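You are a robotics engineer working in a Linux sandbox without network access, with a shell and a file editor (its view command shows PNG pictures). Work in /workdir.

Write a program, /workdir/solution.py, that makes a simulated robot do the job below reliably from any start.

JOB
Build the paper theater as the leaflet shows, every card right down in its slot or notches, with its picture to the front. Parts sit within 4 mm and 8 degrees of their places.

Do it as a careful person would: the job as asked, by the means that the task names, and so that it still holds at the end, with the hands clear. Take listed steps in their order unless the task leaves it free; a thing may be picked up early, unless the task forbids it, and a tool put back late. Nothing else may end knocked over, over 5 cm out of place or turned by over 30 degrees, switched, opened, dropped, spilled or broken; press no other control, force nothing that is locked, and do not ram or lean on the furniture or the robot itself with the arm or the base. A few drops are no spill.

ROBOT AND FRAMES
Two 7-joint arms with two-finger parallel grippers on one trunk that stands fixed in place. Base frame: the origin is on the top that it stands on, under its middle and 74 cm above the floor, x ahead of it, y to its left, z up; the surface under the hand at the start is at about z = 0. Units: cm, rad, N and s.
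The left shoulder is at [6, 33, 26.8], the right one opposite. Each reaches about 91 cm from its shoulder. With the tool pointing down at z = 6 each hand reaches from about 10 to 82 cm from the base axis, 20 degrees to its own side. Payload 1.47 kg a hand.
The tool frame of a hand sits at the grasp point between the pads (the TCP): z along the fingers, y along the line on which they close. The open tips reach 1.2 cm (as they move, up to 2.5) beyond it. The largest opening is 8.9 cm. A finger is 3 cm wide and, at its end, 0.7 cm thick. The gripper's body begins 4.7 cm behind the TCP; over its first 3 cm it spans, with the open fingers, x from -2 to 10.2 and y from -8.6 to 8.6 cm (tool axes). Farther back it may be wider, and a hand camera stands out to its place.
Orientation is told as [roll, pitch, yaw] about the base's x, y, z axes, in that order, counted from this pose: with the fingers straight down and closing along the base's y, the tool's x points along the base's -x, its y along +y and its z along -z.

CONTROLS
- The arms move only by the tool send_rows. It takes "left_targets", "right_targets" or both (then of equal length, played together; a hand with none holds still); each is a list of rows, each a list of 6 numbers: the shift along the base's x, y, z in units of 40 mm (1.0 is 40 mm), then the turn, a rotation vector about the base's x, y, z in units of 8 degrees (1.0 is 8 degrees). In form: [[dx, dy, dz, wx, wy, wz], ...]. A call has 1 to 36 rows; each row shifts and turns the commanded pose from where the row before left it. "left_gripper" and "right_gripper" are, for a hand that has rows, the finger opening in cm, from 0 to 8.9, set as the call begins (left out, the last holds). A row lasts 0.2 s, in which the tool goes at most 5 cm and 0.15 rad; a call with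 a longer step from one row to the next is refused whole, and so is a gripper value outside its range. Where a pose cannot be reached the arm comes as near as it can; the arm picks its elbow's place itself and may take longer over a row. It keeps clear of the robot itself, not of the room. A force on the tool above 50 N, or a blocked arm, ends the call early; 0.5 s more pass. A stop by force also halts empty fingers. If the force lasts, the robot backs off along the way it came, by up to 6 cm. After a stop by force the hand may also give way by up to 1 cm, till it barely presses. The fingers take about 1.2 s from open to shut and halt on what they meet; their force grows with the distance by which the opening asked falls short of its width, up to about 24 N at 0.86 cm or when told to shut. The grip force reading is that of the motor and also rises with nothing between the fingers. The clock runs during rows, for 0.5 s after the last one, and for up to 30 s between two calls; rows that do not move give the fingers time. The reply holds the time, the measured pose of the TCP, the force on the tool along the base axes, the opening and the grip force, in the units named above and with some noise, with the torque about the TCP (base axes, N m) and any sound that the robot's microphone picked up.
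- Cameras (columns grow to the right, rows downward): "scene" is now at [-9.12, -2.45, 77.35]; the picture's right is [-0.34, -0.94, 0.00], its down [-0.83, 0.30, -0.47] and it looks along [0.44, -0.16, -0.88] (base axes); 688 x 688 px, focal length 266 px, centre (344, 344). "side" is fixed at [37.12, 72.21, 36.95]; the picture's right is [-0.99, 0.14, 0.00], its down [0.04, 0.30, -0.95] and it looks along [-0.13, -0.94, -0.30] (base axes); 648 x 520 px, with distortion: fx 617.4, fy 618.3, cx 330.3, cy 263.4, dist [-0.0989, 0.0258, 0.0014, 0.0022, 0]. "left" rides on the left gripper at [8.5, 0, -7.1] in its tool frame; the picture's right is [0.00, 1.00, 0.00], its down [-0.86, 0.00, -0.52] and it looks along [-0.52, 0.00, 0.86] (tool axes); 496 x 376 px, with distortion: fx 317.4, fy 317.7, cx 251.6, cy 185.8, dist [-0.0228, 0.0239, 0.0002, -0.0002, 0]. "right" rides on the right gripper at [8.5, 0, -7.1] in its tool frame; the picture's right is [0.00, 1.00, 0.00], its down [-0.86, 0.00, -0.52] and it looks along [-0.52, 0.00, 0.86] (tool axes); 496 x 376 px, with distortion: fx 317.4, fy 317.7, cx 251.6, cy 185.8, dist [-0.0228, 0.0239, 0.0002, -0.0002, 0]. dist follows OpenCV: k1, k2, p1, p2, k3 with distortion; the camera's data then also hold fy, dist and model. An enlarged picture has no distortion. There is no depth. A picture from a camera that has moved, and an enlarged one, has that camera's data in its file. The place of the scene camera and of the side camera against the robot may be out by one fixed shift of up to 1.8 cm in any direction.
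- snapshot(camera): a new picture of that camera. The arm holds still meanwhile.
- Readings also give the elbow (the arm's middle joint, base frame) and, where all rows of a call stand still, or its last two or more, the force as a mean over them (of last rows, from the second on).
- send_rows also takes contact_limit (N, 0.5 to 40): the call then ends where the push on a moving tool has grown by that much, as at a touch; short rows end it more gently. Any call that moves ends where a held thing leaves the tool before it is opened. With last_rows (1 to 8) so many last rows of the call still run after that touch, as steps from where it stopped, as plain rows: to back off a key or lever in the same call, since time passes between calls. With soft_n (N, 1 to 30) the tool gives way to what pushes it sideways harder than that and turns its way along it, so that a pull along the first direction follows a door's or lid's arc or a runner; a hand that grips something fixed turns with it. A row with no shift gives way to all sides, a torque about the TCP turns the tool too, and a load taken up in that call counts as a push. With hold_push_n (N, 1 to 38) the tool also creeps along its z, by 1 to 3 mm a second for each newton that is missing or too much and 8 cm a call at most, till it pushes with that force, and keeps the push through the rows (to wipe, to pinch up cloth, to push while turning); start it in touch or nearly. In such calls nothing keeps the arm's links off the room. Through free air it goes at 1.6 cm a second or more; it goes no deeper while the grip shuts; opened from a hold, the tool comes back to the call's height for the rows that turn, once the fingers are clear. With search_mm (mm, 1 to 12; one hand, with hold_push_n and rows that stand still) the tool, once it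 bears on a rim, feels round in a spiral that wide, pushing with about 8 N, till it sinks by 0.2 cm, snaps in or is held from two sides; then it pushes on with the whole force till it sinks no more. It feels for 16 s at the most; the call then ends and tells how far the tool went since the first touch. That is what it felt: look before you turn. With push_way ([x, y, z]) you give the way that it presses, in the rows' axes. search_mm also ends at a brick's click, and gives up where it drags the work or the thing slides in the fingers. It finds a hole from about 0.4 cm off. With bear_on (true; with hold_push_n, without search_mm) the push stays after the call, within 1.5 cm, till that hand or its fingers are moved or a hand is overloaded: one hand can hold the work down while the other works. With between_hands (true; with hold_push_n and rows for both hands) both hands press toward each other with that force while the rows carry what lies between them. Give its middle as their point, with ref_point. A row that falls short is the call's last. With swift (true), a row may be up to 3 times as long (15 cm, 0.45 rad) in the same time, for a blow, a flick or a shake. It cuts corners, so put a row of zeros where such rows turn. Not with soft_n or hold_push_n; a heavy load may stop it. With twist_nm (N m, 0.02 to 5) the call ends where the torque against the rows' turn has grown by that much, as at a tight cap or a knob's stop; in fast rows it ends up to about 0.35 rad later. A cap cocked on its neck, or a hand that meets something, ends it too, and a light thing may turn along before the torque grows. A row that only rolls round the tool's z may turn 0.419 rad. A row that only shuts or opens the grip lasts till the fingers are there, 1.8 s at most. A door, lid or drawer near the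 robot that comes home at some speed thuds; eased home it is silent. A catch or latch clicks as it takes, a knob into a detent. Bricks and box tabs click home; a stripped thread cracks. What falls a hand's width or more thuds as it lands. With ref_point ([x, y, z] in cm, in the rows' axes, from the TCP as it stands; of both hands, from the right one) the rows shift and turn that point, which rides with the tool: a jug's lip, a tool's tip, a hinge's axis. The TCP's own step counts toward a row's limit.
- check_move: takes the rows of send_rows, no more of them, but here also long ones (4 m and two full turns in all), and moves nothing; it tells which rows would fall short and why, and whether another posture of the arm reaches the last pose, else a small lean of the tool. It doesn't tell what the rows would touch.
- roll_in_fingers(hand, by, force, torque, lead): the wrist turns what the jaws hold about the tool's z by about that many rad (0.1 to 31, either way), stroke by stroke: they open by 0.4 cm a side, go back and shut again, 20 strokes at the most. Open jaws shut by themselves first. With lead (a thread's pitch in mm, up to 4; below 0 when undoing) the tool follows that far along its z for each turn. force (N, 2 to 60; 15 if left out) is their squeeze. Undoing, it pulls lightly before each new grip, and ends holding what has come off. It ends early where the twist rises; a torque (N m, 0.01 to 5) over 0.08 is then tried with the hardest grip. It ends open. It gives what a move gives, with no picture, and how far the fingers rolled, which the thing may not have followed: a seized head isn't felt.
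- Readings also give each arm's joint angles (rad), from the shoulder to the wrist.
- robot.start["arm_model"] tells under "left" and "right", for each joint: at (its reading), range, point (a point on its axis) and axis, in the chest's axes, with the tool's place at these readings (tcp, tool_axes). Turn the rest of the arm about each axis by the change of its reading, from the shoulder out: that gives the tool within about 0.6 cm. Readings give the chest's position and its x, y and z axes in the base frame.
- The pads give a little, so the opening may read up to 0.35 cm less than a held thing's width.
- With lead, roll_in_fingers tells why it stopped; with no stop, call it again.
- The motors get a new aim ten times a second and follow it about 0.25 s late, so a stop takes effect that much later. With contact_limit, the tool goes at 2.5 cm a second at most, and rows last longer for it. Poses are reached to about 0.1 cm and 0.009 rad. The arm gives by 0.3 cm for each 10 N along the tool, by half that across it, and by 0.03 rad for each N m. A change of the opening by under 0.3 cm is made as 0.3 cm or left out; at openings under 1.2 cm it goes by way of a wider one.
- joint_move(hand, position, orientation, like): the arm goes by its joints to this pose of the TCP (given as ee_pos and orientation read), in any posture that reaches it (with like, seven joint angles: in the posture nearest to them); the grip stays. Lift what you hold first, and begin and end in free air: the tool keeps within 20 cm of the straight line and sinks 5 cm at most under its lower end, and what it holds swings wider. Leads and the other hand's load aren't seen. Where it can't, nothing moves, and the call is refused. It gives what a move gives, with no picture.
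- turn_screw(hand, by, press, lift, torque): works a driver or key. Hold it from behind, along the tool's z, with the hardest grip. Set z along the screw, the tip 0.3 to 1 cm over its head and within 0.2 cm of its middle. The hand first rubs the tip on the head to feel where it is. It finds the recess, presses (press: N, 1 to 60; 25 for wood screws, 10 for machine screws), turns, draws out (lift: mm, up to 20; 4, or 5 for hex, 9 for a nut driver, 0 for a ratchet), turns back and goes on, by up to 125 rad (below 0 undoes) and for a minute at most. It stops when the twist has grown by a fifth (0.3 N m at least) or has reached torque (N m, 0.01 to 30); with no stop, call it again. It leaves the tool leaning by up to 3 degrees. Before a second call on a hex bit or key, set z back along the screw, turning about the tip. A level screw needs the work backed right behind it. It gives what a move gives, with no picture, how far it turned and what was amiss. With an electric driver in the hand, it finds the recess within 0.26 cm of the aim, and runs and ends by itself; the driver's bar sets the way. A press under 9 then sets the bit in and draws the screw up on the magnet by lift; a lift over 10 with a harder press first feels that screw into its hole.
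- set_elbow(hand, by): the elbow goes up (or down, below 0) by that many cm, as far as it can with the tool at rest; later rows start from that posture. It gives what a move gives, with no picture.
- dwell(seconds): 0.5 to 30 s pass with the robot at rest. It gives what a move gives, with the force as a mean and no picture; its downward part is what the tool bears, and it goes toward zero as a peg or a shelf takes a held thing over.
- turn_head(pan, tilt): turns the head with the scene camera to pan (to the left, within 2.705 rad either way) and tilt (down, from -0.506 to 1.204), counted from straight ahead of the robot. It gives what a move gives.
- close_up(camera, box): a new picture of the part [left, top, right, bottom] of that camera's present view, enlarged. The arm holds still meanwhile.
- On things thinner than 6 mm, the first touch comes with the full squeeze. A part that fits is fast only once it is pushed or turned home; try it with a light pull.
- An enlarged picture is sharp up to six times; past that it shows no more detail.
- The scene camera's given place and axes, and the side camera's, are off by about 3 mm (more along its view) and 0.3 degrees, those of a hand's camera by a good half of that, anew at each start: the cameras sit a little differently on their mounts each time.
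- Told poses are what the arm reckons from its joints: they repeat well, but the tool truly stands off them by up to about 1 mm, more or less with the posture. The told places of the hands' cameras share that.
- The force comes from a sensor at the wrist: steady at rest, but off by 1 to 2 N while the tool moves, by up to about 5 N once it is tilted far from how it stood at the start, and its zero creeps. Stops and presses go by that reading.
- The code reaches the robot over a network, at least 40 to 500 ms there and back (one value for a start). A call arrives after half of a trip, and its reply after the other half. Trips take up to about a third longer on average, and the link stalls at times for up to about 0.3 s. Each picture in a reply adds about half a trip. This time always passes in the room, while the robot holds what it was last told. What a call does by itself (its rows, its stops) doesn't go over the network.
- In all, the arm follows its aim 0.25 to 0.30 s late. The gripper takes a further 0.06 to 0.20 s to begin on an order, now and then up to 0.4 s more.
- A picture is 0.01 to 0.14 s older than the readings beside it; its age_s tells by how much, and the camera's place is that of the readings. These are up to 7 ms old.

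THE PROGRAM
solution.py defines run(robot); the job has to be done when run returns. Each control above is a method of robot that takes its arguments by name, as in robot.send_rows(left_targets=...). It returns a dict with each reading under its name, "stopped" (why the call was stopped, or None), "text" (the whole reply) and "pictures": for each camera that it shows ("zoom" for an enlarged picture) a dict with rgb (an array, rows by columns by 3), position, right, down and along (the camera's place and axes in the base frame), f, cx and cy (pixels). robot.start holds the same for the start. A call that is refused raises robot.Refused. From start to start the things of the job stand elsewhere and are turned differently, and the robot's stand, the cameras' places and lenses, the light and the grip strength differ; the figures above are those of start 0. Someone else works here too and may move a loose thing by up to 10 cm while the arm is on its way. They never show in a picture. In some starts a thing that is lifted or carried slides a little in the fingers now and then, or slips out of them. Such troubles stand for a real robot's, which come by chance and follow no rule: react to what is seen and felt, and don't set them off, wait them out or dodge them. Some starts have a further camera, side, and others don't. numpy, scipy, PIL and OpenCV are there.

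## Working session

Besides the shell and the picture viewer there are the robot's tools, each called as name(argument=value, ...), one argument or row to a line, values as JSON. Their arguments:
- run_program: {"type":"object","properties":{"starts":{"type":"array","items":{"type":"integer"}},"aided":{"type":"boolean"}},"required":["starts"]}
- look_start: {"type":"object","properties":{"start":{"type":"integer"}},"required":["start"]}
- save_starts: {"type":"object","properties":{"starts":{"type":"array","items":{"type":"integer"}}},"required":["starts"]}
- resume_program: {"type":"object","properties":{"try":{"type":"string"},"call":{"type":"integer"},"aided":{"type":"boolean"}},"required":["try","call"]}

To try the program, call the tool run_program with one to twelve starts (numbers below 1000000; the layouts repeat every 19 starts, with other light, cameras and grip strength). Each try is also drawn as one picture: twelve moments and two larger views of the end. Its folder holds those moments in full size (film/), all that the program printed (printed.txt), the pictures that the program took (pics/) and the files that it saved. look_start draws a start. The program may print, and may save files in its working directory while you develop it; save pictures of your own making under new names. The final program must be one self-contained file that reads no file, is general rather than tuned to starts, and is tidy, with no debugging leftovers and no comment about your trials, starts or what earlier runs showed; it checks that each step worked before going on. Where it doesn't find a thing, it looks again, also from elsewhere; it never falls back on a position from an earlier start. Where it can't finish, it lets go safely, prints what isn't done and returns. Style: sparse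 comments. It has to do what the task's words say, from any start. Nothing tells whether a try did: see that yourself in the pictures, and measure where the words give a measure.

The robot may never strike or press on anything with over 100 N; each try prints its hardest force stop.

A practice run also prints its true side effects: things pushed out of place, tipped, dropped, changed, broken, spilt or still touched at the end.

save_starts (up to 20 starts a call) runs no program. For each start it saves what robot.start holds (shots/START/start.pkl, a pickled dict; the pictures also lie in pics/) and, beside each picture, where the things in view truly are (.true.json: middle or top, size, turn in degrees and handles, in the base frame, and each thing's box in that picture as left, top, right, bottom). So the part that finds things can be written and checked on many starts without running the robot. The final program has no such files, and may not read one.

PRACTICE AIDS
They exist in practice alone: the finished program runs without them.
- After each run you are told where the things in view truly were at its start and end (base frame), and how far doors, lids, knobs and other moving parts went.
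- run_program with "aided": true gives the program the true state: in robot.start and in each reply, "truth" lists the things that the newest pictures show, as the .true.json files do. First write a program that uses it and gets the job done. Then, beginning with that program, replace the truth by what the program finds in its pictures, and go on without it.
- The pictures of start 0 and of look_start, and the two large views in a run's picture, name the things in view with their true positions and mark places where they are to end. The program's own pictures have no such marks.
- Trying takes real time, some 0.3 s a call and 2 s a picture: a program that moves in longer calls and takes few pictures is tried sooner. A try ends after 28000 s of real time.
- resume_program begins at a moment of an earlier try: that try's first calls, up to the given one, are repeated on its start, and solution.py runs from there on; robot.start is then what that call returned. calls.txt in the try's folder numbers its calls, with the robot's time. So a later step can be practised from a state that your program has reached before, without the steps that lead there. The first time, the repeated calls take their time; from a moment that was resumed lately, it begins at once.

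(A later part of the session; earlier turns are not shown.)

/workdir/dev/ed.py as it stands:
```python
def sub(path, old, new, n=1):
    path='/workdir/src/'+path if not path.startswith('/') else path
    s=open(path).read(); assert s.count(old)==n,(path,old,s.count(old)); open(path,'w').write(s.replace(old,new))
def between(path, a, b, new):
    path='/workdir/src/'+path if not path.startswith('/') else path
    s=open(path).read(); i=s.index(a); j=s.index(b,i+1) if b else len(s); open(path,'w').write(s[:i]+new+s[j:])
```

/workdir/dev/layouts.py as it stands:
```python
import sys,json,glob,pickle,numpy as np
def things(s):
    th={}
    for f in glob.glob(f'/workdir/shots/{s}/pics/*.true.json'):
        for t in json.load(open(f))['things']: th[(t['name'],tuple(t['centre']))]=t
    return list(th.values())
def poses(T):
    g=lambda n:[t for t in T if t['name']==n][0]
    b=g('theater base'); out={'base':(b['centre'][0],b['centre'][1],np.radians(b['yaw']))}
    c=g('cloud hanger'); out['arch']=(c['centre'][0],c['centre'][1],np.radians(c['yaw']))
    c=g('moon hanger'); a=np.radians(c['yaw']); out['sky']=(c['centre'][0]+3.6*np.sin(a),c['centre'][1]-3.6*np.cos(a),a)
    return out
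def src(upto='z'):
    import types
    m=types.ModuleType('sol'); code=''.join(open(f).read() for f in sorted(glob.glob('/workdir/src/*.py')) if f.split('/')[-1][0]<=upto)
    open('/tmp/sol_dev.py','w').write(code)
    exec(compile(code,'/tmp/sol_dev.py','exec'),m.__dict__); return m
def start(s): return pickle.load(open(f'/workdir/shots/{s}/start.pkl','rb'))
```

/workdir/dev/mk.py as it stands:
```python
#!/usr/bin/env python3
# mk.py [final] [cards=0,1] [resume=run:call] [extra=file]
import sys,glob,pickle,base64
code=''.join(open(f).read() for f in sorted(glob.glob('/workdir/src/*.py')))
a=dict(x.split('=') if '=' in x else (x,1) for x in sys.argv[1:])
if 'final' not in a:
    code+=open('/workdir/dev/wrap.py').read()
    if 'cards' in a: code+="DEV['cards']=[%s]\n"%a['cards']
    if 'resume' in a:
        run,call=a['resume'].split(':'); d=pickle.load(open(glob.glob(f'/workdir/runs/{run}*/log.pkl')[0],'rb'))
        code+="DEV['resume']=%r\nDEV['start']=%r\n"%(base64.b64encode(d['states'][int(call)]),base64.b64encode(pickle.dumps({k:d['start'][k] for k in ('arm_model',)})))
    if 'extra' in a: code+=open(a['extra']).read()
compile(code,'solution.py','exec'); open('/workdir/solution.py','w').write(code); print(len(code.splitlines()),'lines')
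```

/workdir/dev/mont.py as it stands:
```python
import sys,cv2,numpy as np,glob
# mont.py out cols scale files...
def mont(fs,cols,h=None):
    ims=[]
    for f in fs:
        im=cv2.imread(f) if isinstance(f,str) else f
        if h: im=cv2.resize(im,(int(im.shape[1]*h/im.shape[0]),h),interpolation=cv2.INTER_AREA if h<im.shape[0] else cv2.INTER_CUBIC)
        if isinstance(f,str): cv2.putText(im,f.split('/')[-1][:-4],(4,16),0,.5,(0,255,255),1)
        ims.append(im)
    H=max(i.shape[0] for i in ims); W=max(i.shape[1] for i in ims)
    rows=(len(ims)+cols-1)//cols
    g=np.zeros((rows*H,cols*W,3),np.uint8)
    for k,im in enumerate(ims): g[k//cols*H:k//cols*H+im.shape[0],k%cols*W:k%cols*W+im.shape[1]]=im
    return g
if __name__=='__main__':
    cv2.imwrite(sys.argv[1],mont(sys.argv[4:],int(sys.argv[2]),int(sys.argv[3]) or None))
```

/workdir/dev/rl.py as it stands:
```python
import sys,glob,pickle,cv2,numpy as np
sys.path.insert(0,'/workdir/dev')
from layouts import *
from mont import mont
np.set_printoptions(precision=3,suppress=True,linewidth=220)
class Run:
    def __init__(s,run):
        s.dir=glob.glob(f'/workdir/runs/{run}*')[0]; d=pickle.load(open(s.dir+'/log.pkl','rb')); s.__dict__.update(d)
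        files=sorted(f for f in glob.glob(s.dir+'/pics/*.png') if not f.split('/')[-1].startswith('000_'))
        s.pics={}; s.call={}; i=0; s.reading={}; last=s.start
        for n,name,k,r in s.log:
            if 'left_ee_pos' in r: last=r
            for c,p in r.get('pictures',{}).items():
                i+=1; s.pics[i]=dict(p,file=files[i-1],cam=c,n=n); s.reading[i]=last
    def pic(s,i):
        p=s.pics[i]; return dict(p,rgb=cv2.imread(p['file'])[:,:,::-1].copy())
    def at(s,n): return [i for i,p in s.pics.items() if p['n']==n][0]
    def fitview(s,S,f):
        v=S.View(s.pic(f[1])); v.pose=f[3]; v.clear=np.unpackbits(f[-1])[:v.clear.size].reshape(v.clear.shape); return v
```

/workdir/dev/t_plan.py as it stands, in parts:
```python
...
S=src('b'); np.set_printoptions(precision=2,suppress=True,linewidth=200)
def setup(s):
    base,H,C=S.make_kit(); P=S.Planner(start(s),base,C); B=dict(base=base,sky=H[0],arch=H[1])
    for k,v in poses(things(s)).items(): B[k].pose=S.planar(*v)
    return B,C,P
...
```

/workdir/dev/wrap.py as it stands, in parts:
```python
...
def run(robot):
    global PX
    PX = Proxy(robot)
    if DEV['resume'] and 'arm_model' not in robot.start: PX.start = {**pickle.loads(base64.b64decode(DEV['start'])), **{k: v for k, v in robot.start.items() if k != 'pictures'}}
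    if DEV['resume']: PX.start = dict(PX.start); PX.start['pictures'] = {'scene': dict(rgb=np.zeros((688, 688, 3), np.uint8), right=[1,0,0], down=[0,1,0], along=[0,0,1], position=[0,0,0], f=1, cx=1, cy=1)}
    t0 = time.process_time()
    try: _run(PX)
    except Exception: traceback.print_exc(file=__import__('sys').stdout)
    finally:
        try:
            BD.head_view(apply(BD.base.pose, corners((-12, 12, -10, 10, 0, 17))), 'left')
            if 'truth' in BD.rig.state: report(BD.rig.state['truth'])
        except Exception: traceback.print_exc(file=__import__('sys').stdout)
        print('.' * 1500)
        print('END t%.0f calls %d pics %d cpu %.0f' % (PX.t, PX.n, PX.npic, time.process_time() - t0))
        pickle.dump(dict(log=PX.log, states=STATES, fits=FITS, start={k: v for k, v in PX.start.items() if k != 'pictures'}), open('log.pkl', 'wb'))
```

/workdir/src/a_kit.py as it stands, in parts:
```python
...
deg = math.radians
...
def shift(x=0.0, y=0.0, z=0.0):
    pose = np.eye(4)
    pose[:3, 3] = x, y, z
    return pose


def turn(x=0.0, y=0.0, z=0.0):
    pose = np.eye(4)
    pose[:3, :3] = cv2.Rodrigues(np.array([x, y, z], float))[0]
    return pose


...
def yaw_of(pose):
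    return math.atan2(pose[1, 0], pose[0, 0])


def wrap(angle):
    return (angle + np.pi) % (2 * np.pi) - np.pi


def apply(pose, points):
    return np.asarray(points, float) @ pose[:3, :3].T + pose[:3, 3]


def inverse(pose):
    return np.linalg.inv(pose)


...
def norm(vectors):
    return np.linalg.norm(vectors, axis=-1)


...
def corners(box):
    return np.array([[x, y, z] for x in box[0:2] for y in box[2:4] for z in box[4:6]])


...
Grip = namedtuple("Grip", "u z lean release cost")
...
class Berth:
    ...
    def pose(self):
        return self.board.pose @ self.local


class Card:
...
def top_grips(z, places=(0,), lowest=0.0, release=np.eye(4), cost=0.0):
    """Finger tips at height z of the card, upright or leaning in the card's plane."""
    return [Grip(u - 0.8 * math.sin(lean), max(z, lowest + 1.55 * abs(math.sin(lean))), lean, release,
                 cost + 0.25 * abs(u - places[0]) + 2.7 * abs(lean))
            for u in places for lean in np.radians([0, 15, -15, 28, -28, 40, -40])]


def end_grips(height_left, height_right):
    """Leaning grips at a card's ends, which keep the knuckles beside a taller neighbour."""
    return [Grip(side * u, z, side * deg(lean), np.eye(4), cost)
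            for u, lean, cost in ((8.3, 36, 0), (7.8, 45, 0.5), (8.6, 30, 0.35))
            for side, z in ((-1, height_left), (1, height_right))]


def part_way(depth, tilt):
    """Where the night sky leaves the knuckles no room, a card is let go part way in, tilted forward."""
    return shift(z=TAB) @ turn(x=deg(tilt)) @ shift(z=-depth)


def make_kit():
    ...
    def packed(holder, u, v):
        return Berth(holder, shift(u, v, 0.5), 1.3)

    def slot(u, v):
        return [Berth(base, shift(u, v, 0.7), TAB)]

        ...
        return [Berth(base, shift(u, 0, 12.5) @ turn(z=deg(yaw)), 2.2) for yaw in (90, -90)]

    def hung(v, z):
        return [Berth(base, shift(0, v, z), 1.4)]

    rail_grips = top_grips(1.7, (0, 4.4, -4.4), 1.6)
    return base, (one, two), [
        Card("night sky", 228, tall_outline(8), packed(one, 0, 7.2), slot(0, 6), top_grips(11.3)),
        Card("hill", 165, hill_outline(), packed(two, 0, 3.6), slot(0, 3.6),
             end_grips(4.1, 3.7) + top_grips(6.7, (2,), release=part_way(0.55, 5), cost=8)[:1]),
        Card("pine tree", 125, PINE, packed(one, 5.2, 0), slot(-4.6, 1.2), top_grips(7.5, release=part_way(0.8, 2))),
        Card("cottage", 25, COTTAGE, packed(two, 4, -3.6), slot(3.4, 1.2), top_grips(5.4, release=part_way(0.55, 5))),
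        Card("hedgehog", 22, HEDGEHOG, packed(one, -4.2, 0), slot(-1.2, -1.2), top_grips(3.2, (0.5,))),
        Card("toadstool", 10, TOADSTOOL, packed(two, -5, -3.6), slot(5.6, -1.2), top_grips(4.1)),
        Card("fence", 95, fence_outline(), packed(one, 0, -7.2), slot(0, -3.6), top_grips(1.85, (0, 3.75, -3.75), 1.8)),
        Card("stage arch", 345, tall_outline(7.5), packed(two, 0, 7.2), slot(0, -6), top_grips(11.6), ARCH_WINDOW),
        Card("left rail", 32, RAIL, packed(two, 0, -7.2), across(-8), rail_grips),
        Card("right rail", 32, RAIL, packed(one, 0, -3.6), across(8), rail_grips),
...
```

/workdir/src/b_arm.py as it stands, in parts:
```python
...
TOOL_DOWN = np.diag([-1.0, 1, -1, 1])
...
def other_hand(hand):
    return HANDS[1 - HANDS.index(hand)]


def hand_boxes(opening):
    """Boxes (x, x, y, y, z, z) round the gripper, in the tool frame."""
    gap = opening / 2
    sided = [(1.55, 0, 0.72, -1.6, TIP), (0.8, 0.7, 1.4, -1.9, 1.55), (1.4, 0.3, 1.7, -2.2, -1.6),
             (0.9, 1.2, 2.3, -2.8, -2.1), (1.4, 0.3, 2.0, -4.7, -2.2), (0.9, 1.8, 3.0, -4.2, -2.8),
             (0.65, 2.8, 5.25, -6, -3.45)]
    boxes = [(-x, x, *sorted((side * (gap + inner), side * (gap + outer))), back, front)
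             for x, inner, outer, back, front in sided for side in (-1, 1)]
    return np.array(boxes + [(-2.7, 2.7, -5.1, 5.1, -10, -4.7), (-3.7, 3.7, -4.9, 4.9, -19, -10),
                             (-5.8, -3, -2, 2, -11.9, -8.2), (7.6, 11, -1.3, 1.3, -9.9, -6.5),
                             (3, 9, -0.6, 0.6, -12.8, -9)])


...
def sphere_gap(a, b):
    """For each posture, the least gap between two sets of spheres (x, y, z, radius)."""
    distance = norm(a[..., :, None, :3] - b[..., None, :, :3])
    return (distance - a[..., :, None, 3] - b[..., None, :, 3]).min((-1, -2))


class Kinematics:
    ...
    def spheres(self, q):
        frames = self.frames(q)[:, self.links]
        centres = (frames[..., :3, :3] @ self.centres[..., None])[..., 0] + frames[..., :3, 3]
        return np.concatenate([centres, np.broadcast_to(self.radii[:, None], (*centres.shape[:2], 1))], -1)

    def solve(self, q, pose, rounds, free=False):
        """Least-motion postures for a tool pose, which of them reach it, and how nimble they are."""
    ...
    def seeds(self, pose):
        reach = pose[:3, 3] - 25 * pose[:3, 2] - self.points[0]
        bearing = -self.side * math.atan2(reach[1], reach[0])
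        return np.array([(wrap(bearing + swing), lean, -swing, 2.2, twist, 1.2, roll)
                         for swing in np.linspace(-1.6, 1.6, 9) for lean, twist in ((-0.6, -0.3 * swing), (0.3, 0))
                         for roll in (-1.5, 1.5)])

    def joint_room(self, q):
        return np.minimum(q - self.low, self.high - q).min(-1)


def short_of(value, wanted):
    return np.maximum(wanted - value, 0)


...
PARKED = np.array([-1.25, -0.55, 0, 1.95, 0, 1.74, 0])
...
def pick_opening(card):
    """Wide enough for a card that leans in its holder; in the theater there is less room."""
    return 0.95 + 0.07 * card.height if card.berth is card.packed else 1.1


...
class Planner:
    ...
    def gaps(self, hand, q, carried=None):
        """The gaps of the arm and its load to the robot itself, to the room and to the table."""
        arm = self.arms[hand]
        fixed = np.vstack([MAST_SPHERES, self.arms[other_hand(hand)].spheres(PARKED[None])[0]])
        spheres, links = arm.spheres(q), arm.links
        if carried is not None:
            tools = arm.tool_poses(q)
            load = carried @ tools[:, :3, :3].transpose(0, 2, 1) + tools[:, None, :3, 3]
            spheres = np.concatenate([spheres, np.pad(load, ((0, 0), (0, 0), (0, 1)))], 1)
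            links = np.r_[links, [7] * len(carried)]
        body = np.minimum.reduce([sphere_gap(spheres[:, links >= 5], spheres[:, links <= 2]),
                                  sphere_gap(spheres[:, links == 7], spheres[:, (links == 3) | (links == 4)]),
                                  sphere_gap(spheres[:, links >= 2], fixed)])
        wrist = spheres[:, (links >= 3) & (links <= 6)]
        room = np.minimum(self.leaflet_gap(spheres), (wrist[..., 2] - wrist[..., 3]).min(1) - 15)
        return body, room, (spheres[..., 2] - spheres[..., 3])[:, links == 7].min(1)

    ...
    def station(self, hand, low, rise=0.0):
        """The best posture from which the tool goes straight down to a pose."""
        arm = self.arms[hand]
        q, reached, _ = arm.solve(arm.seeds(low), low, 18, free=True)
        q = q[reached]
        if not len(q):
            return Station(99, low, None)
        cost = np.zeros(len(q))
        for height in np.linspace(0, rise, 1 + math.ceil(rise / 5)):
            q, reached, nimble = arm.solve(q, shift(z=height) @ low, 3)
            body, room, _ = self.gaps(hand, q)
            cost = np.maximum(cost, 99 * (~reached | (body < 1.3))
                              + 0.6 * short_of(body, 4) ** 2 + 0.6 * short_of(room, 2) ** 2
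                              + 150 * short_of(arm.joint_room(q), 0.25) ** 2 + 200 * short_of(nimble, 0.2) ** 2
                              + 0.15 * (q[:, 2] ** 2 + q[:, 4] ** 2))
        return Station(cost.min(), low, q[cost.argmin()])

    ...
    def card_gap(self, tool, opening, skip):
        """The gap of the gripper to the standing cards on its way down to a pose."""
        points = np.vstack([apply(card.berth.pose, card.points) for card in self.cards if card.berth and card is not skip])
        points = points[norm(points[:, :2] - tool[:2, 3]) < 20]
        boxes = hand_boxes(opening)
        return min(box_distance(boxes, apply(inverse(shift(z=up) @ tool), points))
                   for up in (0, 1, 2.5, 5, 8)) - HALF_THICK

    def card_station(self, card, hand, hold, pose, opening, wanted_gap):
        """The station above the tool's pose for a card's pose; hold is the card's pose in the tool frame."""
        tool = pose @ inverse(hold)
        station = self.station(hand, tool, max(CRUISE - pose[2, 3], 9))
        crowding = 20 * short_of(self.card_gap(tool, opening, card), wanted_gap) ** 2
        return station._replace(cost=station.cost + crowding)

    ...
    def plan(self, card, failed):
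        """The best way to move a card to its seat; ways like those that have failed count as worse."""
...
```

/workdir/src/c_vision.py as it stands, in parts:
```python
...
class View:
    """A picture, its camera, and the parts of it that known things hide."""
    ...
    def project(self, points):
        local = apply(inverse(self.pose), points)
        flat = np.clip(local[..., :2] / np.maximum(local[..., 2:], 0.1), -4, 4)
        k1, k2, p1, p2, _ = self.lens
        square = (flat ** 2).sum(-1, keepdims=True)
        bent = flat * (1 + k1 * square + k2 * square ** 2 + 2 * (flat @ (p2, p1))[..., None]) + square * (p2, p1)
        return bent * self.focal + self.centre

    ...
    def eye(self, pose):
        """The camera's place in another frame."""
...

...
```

```bash
cd /workdir && export OMP_NUM_THREADS=1 OPENBLAS_NUM_THREADS=1 && cat > /tmp/t5.py <<'E'
import sys; sys.path.insert(0,'/workdir/dev')
from t_plan import *
rng=np.random.default_rng(0)
def who(P,hand,q):
    arm=P.arms[hand]; sp=arm.spheres(np.array([q]))[0]; oth=P.arms[S.other_hand(hand)].spheres(S.PARKED[None])[0]; o=''
    L=arm.links
    for name,m,b in (('own',L>=5,sp[L<=2]),('fore',L==7,sp[(L==3)|(L==4)]),('mast',L>=2,S.MAST_SPHERES),('other',L>=2,oth)):
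        a=sp[m]; d=S.norm(a[:,None,:3]-b[None,:,:3])-a[:,None,3]-b[None,:,3]; i,j=np.unravel_index(d.argmin(),d.shape)
        if d.min()<5: o+=' %s %.1f (%d,%d)'%(name,d.min(),np.flatnonzero(m)[i],j)
    return o
for s,ci in ((4,0),(8,1),(18,1),(4,1)):
  B,C,P=setup(s); c=C[ci]; print(s,c.name,B['base'].pose[:2,3],np.degrees(S.yaw_of(B['base'].pose)))
  if ci: C[0].berth=C[0].seats[0]
  for hand in S.HANDS:
    arm=P.arms[hand]
    for g in ([S.Grip(sd*u,z,sd*S.deg(l),np.eye(4),0) for sd,z in ((-1,4.1),(1,3.7)) for u,l in ((8.3,36),(8.6,30),(8.9,24))] if ci else c.grips[:3]):
      for flip in (0,np.pi):
        tool=S.shift(g.u,0,g.z)@S.turn(y=g.lean)@S.turn(z=flip)@S.TOOL_DOWN@S.shift(z=-S.TIP)
        if tool[2,0]<-0.1: continue
        hold=S.inverse(tool); low=c.seats[0].pose@tool
        seeds=np.vstack([arm.seeds(low),rng.uniform(arm.low,arm.high,(100,7))])
        q,ok,nim=arm.solve(seeds,low,30,free=True); q=q[ok]; nim=nim[ok]
        if not len(q): continue
        body,room,_=P.gaps(hand,q); sc=np.minimum(body,4)-50*S.short_of(arm.joint_room(q),.25)**2-100*S.short_of(nim,.2)**2-0.15*(q[:,2]**2+q[:,4]**2); i=sc.argmax()
        pk=P.card_station(c,hand,hold,c.packed.pose,S.pick_opening(c),.5).cost
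        if pk<50 and body[i]>-1: print('  ',hand,'u%.1f l%.0f f%.0f'%(g.u,np.degrees(g.lean),flip),'cg %.2f'%P.card_gap(low,.8,c),'nim %.2f'%nim[i],q[i].round(2),'pick %.1f'%pk,who(P,hand,q[i]))
E
python3 /tmp/t5.py
```

```text
4 night sky [14.4  0.3] 89.0
   left u0.0 l0 f0 cg 98.85 nim 0.50 [ 1.5  -0.37 -0.01  2.66 -0.    0.85 -0.09] pick 2.4  mast 0.5 (33,3)
   left u0.0 l0 f3 cg 98.85 nim 0.39 [ 0.88 -0.45  0.62  2.65  0.33  0.89  2.79] pick 2.2  mast 0.5 (33,3)
   left u0.2 l-15 f3 cg 98.85 nim 0.27 [ 0.2  -0.47  1.25  2.4   0.41  1.21  2.7 ] pick 0.0  mast 0.5 (33,3)
   right u0.0 l0 f0 cg 98.85 nim 0.37 [ 0.77 -0.45  0.72  2.63  0.38  0.9   2.79] pick 0.0  mast 0.5 (33,3)
   right u0.0 l0 f3 cg 98.85 nim 0.49 [ 1.49 -0.34  0.01  2.64  0.    0.84 -0.06] pick 0.0  mast 0.5 (33,3)
   right u-0.2 l15 f0 cg 98.85 nim 0.27 [ 0.12 -0.49  1.31  2.37  0.44  1.22  2.7 ] pick 0.0  mast 0.5 (33,3)
   right u0.2 l-15 f3 cg 98.85 nim 0.41 [ 1.5  -0.54 -0.01  2.89  0.02  0.54 -0.08] pick 0.0  mast 0.5 (33,3)
8 hill [23.9 -5.4] 24.000000000000004
   left u-8.3 l-36 f3 cg 0.15 nim 0.44 [ 1.8   0.27 -0.15  2.26 -0.6   1.03  2.48] pick 0.1  mast 0.7 (29,4)
   left u-8.6 l-30 f3 cg 0.06 nim 0.44 [ 1.69  0.21 -0.09  2.31 -0.56  0.95  2.43] pick 1.7  mast 1.0 (31,4)
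   left u-8.9 l-24 f3 cg -0.22 nim 0.43 [ 1.69  0.16 -0.13  2.35 -0.49  0.86  2.34] pick 10.4  mast 1.2 (31,4)
   left u8.6 l30 f0 cg 0.08 nim 0.44 [ 0.52  0.24  0.15  2.28  0.53  0.95 -2.43] pick 42.2 
   left u8.9 l24 f0 cg -0.23 nim 0.43 [ 0.58  0.19  0.14  2.33  0.47  0.87 -2.36] pick 11.2 
   right u8.6 l30 f0 cg 0.08 nim 0.40 [ 0.74  0.47  0.1   1.89  0.17  1.26 -2.81] pick 46.2 
   right u8.9 l24 f0 cg -0.23 nim 0.41 [ 0.74  0.4   0.12  2.    0.14  1.14 -2.78] pick 12.1 
18 hill [34.9 -7.3] -4.0
   left u8.3 l36 f0 cg 0.16 nim 0.26 [ 0.51  0.89  0.19  1.24  0.19  1.56 -2.6 ] pick 3.0 
   left u8.6 l30 f0 cg 0.08 nim 0.29 [ 0.61  0.78  0.06  1.38  0.24  1.43 -2.65] pick 2.0 
   left u8.9 l24 f0 cg -0.23 nim 0.32 [ 0.63  0.7   0.05  1.51  0.21  1.29 -2.63] pick 10.8 
   right u8.3 l36 f0 cg 0.16 nim 0.34 [ 0.35  0.68  0.16  1.6   0.23  1.41 -2.66] pick 3.1 
   right u8.6 l30 f0 cg 0.08 nim 0.36 [ 0.42  0.59  0.1   1.7   0.23  1.3  -2.67] pick 2.0 
   right u8.9 l24 f0 cg -0.23 nim 0.38 [ 0.45  0.52  0.09  1.81  0.21  1.17 -2.65] pick 10.6 
4 hill [14.4  0.3] 89.0
   left u8.3 l36 f0 cg 0.16 nim 0.19 [ 1.65 -0.57 -0.52  3.06  2.88 -0.02  2.94] pick 0.0  own -0.3 (23,4)
   left u8.6 l30 f0 cg 0.08 nim 0.15 [ 1.71 -0.51 -0.28  3.02  2.6  -0.11 -2.78] pick 2.0  own 1.8 (23,4)
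   left u8.9 l24 f0 cg -0.23 nim 0.15 [ 1.85 -0.43 -0.4   2.93  2.63 -0.22 -2.8 ] pick 10.6  own 4.2 (23,4)
```

```bash
cd /workdir && export OMP_NUM_THREADS=1 OPENBLAS_NUM_THREADS=1 && cat > /tmp/t6.py <<'E'
import sys; sys.path.insert(0,'/workdir/dev')
from t_plan import *
B,C,P=setup(4); C[0].berth=C[0].seats[0]; c=C[1]
for zt in (6.6,6.7,6.8):
  for d in (0.55,0.45,0.35):
    o=[]
    for tilt in (4,5,6,7,8):
        tool=c.seats[0].pose@S.part_way(d,tilt)@S.shift(2.2,0,zt)@S.TOOL_DOWN@S.shift(z=-S.TIP)
        o.append('%5.2f/%5.2f'%(P.card_gap(tool,.3,c),P.card_gap(tool,.8,c)))
    print(zt,d,*o)
C[1].berth=C[1].seats[0]
for c in C[2:4]:
    g=c.grips[0]; tool=c.seats[0].pose@g.release@S.shift(g.u,0,g.z)@S.TOOL_DOWN@S.shift(z=-S.TIP); print(c.name,P.card_gap(tool,.3,c),P.card_gap(tool,.8,c))
E
python3 /tmp/t6.py; grep -h -A12 -E '== (cottage|pine)' runs/009_start[05]/printed.txt | grep -E '==|line|fed|press' | cut -c1-140
```

```text
6.6 0.55 -0.47/-0.34 -0.44/-0.43 -0.38/-0.38 -0.31/-0.31 -0.24/-0.24
6.6 0.45 -0.40/-0.30 -0.34/-0.34 -0.28/-0.28 -0.21/-0.21 -0.14/-0.14
6.6 0.35 -0.30/-0.30 -0.24/-0.24 -0.18/-0.18 -0.11/-0.11 -0.04/-0.04
6.7 0.55 -0.40/-0.30 -0.34/-0.34 -0.28/-0.28 -0.21/-0.21 -0.14/-0.14
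6.7 0.45 -0.30/-0.30 -0.24/-0.24 -0.18/-0.18 -0.11/-0.11 -0.04/-0.04
6.7 0.35 -0.20/-0.30 -0.14/-0.14 -0.08/-0.08 -0.01/-0.01  0.06/ 0.06
6.8 0.55 -0.30/-0.30 -0.24/-0.24 -0.18/-0.18 -0.11/-0.11 -0.04/-0.04
6.8 0.45 -0.20/-0.30 -0.14/-0.14 -0.08/-0.08 -0.01/-0.01  0.06/ 0.06
6.8 0.35 -0.10/-0.30 -0.04/-0.09  0.02/ 0.02  0.09/ 0.09  0.16/ 0.16
pine tree 0.12513224643330947 0.12513224643330947
cottage 0.21625723514751008 -0.03340555611108939
== pine tree #112 t248 right cost 1.1 lean 0 u -0.0
    #131 line ok   z1.43 err [-0.06  0.01  0.03] [-3.  5.  0.] F [0.4, 0.2, 0.2] 0.28
  fed 0.03
  press with right yaw 0 cost 0.0
    #139 line STOP z12.44 err [ 0.04  0.05 -0.59] [ 2. -0. -0.] F [-0.4, 0.0, 0.4] 0.0
  pressed -0.01
== cottage #141 t319 left cost 2.4 lean -0 u 0.0
    #160 line ok   z1.68 err [ 0.04 -0.03  0.03] [-2.  0.  3.] F [0.0, -0.3, -0.2] 0.28
  fed 0.03
  press with left yaw -90 cost 0.0
    #168 line STOP z10.81 err [ 0.06 -0.03 -0.56] [0. 0. 5.] F [-0.2, 0.0, 0.6] 0.0
  pressed -0.04
== hedgehog #170 t390 right cost 5.2 lean 15 u 0.9
== pine tree #115 t249 right cost 1.9 lean -0 u 0.0
    #134 line ok   z1.36 err [ 0.04  0.   -0.04] [ 3. -5. -1.] F [0.5, -0.2, 0.1] 0.28
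  fed -0.04
  press with right yaw 180 cost 0.0
    #142 line STOP z12.40 err [ 0.    0.08 -0.55] [-5.  3.  3.] F [-0.3, 0.0, 0.8] 0.0
  pressed -0.05
== cottage #144 t322 left cost 2.6 lean 0 u -0.0
    #163 line ok   z1.80 err [-0.06  0.    0.15] [ 4.  0. -2.] F [-0.3, 0.3, 3.0] 0.32
  fed 0.15
  press with left yaw -90 cost 0.0
    #171 line STOP z10.84 err [-0.01 -0.03 -0.59] [-3.  4. -4.] F [-0.4, -0.3, 1.3] 0.0
  pressed -0.01
== hedgehog #173 t395 right cost 0.5 lean 0 u 0.5
```

```bash
cd /workdir && export OMP_NUM_THREADS=1 OPENBLAS_NUM_THREADS=1 && cat > /tmp/e3.py <<'E'
import sys; sys.path.insert(0,'/workdir/dev')
from ed import *
B='b_arm.py'
sub(B,'''        return np.array([(wrap(bearing + swing), lean, -swing, 2.2, twist, 1.2, roll)
                         for swing in np.linspace(-1.6, 1.6, 9) for lean, twist in ((-0.6, -0.3 * swing), (0.3, 0))
                         for roll in (-1.5, 1.5)])
''','''        usual = [(wrap(bearing + swing), lean, -swing, 2.2, twist, 1.2)
                 for swing in np.linspace(-1.6, 1.6, 9) for lean, twist in ((-0.6, -0.3 * swing), (0.3, 0))]
        wrist_over = [(wrap(bearing + swing), -0.5, -swing, 2.9, twist, -0.3)
                      for swing in (-0.5, 0, 0.5) for twist in (-2.5, 2.5)]
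        return np.array([(*seed, roll) for seed in usual + wrist_over for roll in (-1.5, 1.5)])
''')
sub(B,'''[sphere_gap(spheres[:, links >= 5], spheres[:, links <= 2]),''','''[sphere_gap(spheres[:, links >= 5], spheres[:, links <= 2]) - 1.3,''')
sub(B,'(body < 1.3)','(body < 0)')
sub(B,'''(-2.7, 2.7, -5.1, 5.1, -10, -4.7), (-3.7''','''(-2.1, 2.1, -5.1, 5.1, -7.7, -4.7), (-2.7, 2.7, -5.1, 5.1, -10, -7.7),
                             (-3.7''')
sub('a_kit.py','((8.3, 36, 0), (7.8, 45, 0.5), (8.6, 30, 0.35))','((8.3, 36, 0), (7.8, 45, 0.5), (8.5, 30, 0.35), (8.8, 24, 2))')
sub('a_kit.py',''' slot(0, 3.6),
             end_grips(4.1, 3.7) + top_grips(6.7, (2,), release=part_way(0.55, 5), cost=8)[:1]),''',''' slot(0, 3.6), end_grips(4.1, 3.7)),''')
E
python3 /tmp/e3.py; python3 /tmp/t5.py | tail -12; python3 dev/t_plan.py 4 8 18; python3 - <<'E'
import sys; sys.path.insert(0,'/workdir/dev')
from t_plan import *
B,C,P=setup(4); C[0].berth=C[0].seats[0]; p=P.plan(C[1],[]); print(p.pick,p.place)
E
```

```text
   left u-8.3 l-36 f3 cg 0.15 nim 0.30 [ 1.34  0.07 -0.07  2.56 -1.2   0.62  2.25] pick 2.0 
   left u-8.6 l-30 f3 cg 0.06 nim 0.28 [ 1.35  0.05 -0.13  2.56 -1.05  0.55  2.07] pick 2.2 
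   left u-8.9 l-24 f3 cg -0.13 nim 0.27 [ 1.19  0.04 -0.01  2.56 -0.86  0.5   1.86] pick 2.7 
   left u8.3 l36 f0 cg 0.16 nim 0.26 [ 0.51  0.89  0.19  1.24  0.19  1.56 -2.6 ] pick 3.0 
   left u8.6 l30 f0 cg 0.08 nim 0.29 [ 0.61  0.78  0.06  1.38  0.24  1.43 -2.65] pick 0.1 
   left u8.9 l24 f0 cg -0.13 nim 0.32 [ 0.63  0.7   0.05  1.51  0.21  1.29 -2.63] pick 1.5 
   right u8.3 l36 f0 cg 0.16 nim 0.34 [ 0.35  0.68  0.16  1.6   0.23  1.41 -2.66] pick 3.1 
   right u8.6 l30 f0 cg 0.08 nim 0.36 [ 0.42  0.59  0.1   1.7   0.23  1.3  -2.67] pick 0.1 
   right u8.9 l24 f0 cg -0.13 nim 0.38 [ 0.45  0.52  0.09  1.81  0.21  1.17 -2.65] pick 1.2 
4 hill [14.4  0.3] 89.0
   left u8.6 l30 f0 cg 0.08 nim 0.15 [ 1.71 -0.51 -0.28  3.02  2.6  -0.11 -2.78] pick 0.0  own 1.8 (23,4)
   left u8.9 l24 f0 cg -0.13 nim 0.15 [ 1.85 -0.43 -0.4   2.93  2.63 -0.22 -2.8 ] pick 1.2  own 4.2 (23,4)
4 14s piR-0 coL0 heL-0 toL0 feR-15 stL0 leL0 riR-0 moR-0 clR0 
     night sky right cost 7.2 pick 0.0 place 7.2 lean -0 u 0.0 camx 1 gaps 4.56 98.85 
     hill left cost 10.6 pick 2.3 place 6.3 lean 24 u 9.8 camx -1 gaps 0.16 -0.15
8 11s niR0 piR-0 coL0 heR0 toL0 feR0 stL0 leL40 riR0 moR0 clR0 
     hill left cost 6.9 pick 0.1 place 6.8 lean -36 u -9.7 camx 1 gaps 0.79 0.15
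18 11s niR0 hiL-36 piR0 coR-0 heR-0 toL15 feR-0 stL0 leR-0 riR-0 moR0 clL-0
Station(cost=np.float64(2.3139013142454505), low=array([[ 0.22,  0.97,  0.1 , 28.72],
       [ 0.89, -0.24,  0.39, 17.12],
       [ 0.41,  0.  , -0.91,  6.44],
       [ 0.  ,  0.  ,  0.  ,  1.  ]]), posture=array([ 0.76, -0.5 ,  0.12,  2.44, -0.29,  1.45,  2.25])) Station(cost=np.float64(6.309714885127921), low=array([[-0.02, -1.  , -0.01, 10.97],
       [-0.91,  0.02, -0.41, 10.16],
       [ 0.41,  0.  , -0.91,  6.64],
       [ 0.  ,  0.  ,  0.  ,  1.  ]]), posture=array([ 2.06, -0.81, -0.39,  2.55,  2.73, -0.97, -2.84]))
```

```bash
cd /workdir && ls runs/009_start4/pics | head -60 | tr '\n' ' '; ls runs/00[56]*/pics | head -80 | tr '\n' ' '
```

```text
000_left.json 000_left.png 000_right.json 000_right.png 000_scene.json 000_scene.png 000_side.json 000_side.png 005_scene.json 005_scene.png 006_zoom.json 006_zoom.png 007_zoom.json 007_zoom.png 008_zoom.json 008_zoom.png 012_right.json 012_right.png 017_left.json 017_left.png 021_left.json 021_left.png 026_left.json 026_left.png 029_left.json 029_left.png 033_left.json 033_left.png 036_left.json 036_left.png 040_zoom.json 040_zoom.png 047_right.json 047_right.png 050_right.json 050_right.png 054_right.json 054_right.png 057_right.json 057_right.png 061_zoom.json 061_zoom.png 065_right.json 065_right.png 068_right.json 068_right.png 077_zoom.json 077_zoom.png 080_right.json 080_right.png 083_right.json 083_right.png 090_right.json 090_right.png 095_left.json 095_left.png 098_left.json 098_left.png 106_zoom.json 106_zoom.png runs/005_start11/pics: 042_scene.json 042_scene.png 081_scene.json 081_scene.png  runs/006_start11/pics: 000_left.json 000_left.png 000_right.json 000_right.png 000_scene.json 000_scene.png 000_side.json 000_side.png 005_scene.json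 005_scene.png 006_zoom.json 006_zoom.png 007_zoom.json 007_zoom.png 012_left.json 012_left.png 016_left.json 016_left.png 020_left.json 020_left.png 023_left.json 023_left.png 027_zoom.json 027_zoom.png 034_right.json 034_right.png 038_right.json 038_right.png 041_right.json 041_right.png 045_right.json 045_right.png 049_zoom.json 049_zoom.png 053_right.json 053_right.png 056_right.json 056_right.png 066_zoom.json 066_zoom.png 069_right.json 069_right.png 073_right.json 073_right.png 092_zoom.json 092_zoom.png 096_right.json 096_right.png 099_right.json 099_right.png 113_zoom.json 113_zoom.png 118_left.json 118_left.png 120_left.json 120_left.png 130_zoom.json 130_zoom.png 133_left.json 133_left.png 136_left.json 136_left.png 145_zoom.json 145_zoom.png 150_right.json 150_right.png 152_right.json 152_right.png 161_zoom.json 161_zoom.png 164_right.json 164_right.png 167_right.json 
```

```bash
cd /workdir && export OMP_NUM_THREADS=1 OPENBLAS_NUM_THREADS=1 && cat > /tmp/t7.py <<'E'
import sys; sys.path.insert(0,'/workdir/dev')
from rl import *
S=src('d'); R=Run('009_start4'); i=R.at(86); v=S.View(R.pic(i)); r=R.reading[i]
v.pose=S.shift(-0.56,0.63,-0.85)@v.pose
t=S.shift(*r['left_ee_pos']); t[:3,:3]=S.Rotation.from_euler('xyz',r['left_orientation']).as_matrix(); t=t@S.TOOL_DOWN
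im=cv2.resize(cv2.imread(R.pics[i]['file']),None,fx=1.5,fy=1.5)
for b in S.hand_boxes(.3)[14:]:
    px=(v.project(S.apply(t,S.corners(b)))*1.5).astype(np.int32); cv2.polylines(im,[cv2.convexHull(px)],True,(0,0,255),1)
cv2.imwrite('/tmp/m1.png',im); print(im.shape)
E
python3 /tmp/t7.py
```

```text
(1032, 1032, 3)
```

View /tmp/m1.png

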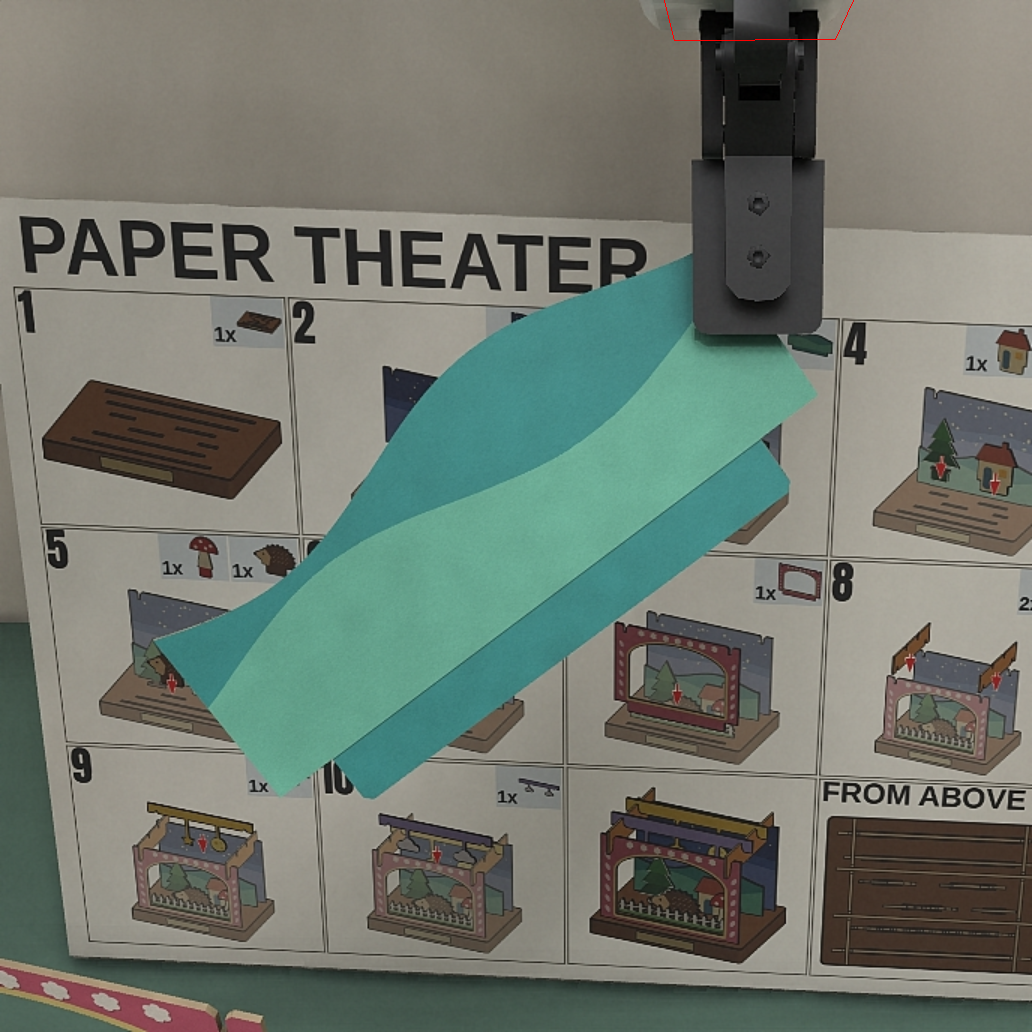

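```bash
cd /workdir && export OMP_NUM_THREADS=1 OPENBLAS_NUM_THREADS=1 && cat > /tmp/e4.py <<'E'
import sys; sys.path.insert(0,'/workdir/dev')
from ed import *
sub('b_arm.py','(-2.1, 2.1, -5.1, 5.1, -7.7, -4.7), (-2.7, 2.7, -5.1, 5.1, -10, -7.7)','(-2.2, 2.2, -5.1, 5.1, -5.7, -4.7), (-2.7, 2.7, -5.1, 5.1, -10, -5.7)')
sub('/workdir/dev/wrap.py',"        print('.' * 1500)\n","        print('\\n' * 40)\n")
E
python3 /tmp/e4.py; python3 dev/t_plan.py 4; python3 dev/mk.py
```

```text
4 14s piR-0 coL0 heL-0 toL0 feR-0 stL0 leL0 riR-0 moR-0 clR0 
     night sky right cost 7.2 pick 0.0 place 7.2 lean -0 u 0.0 camx 1 gaps 4.56 98.85 
     hill left cost 12.4 pick 4.1 place 6.3 lean 24 u 9.8 camx -1 gaps 0.05 -0.15
1451 lines
```

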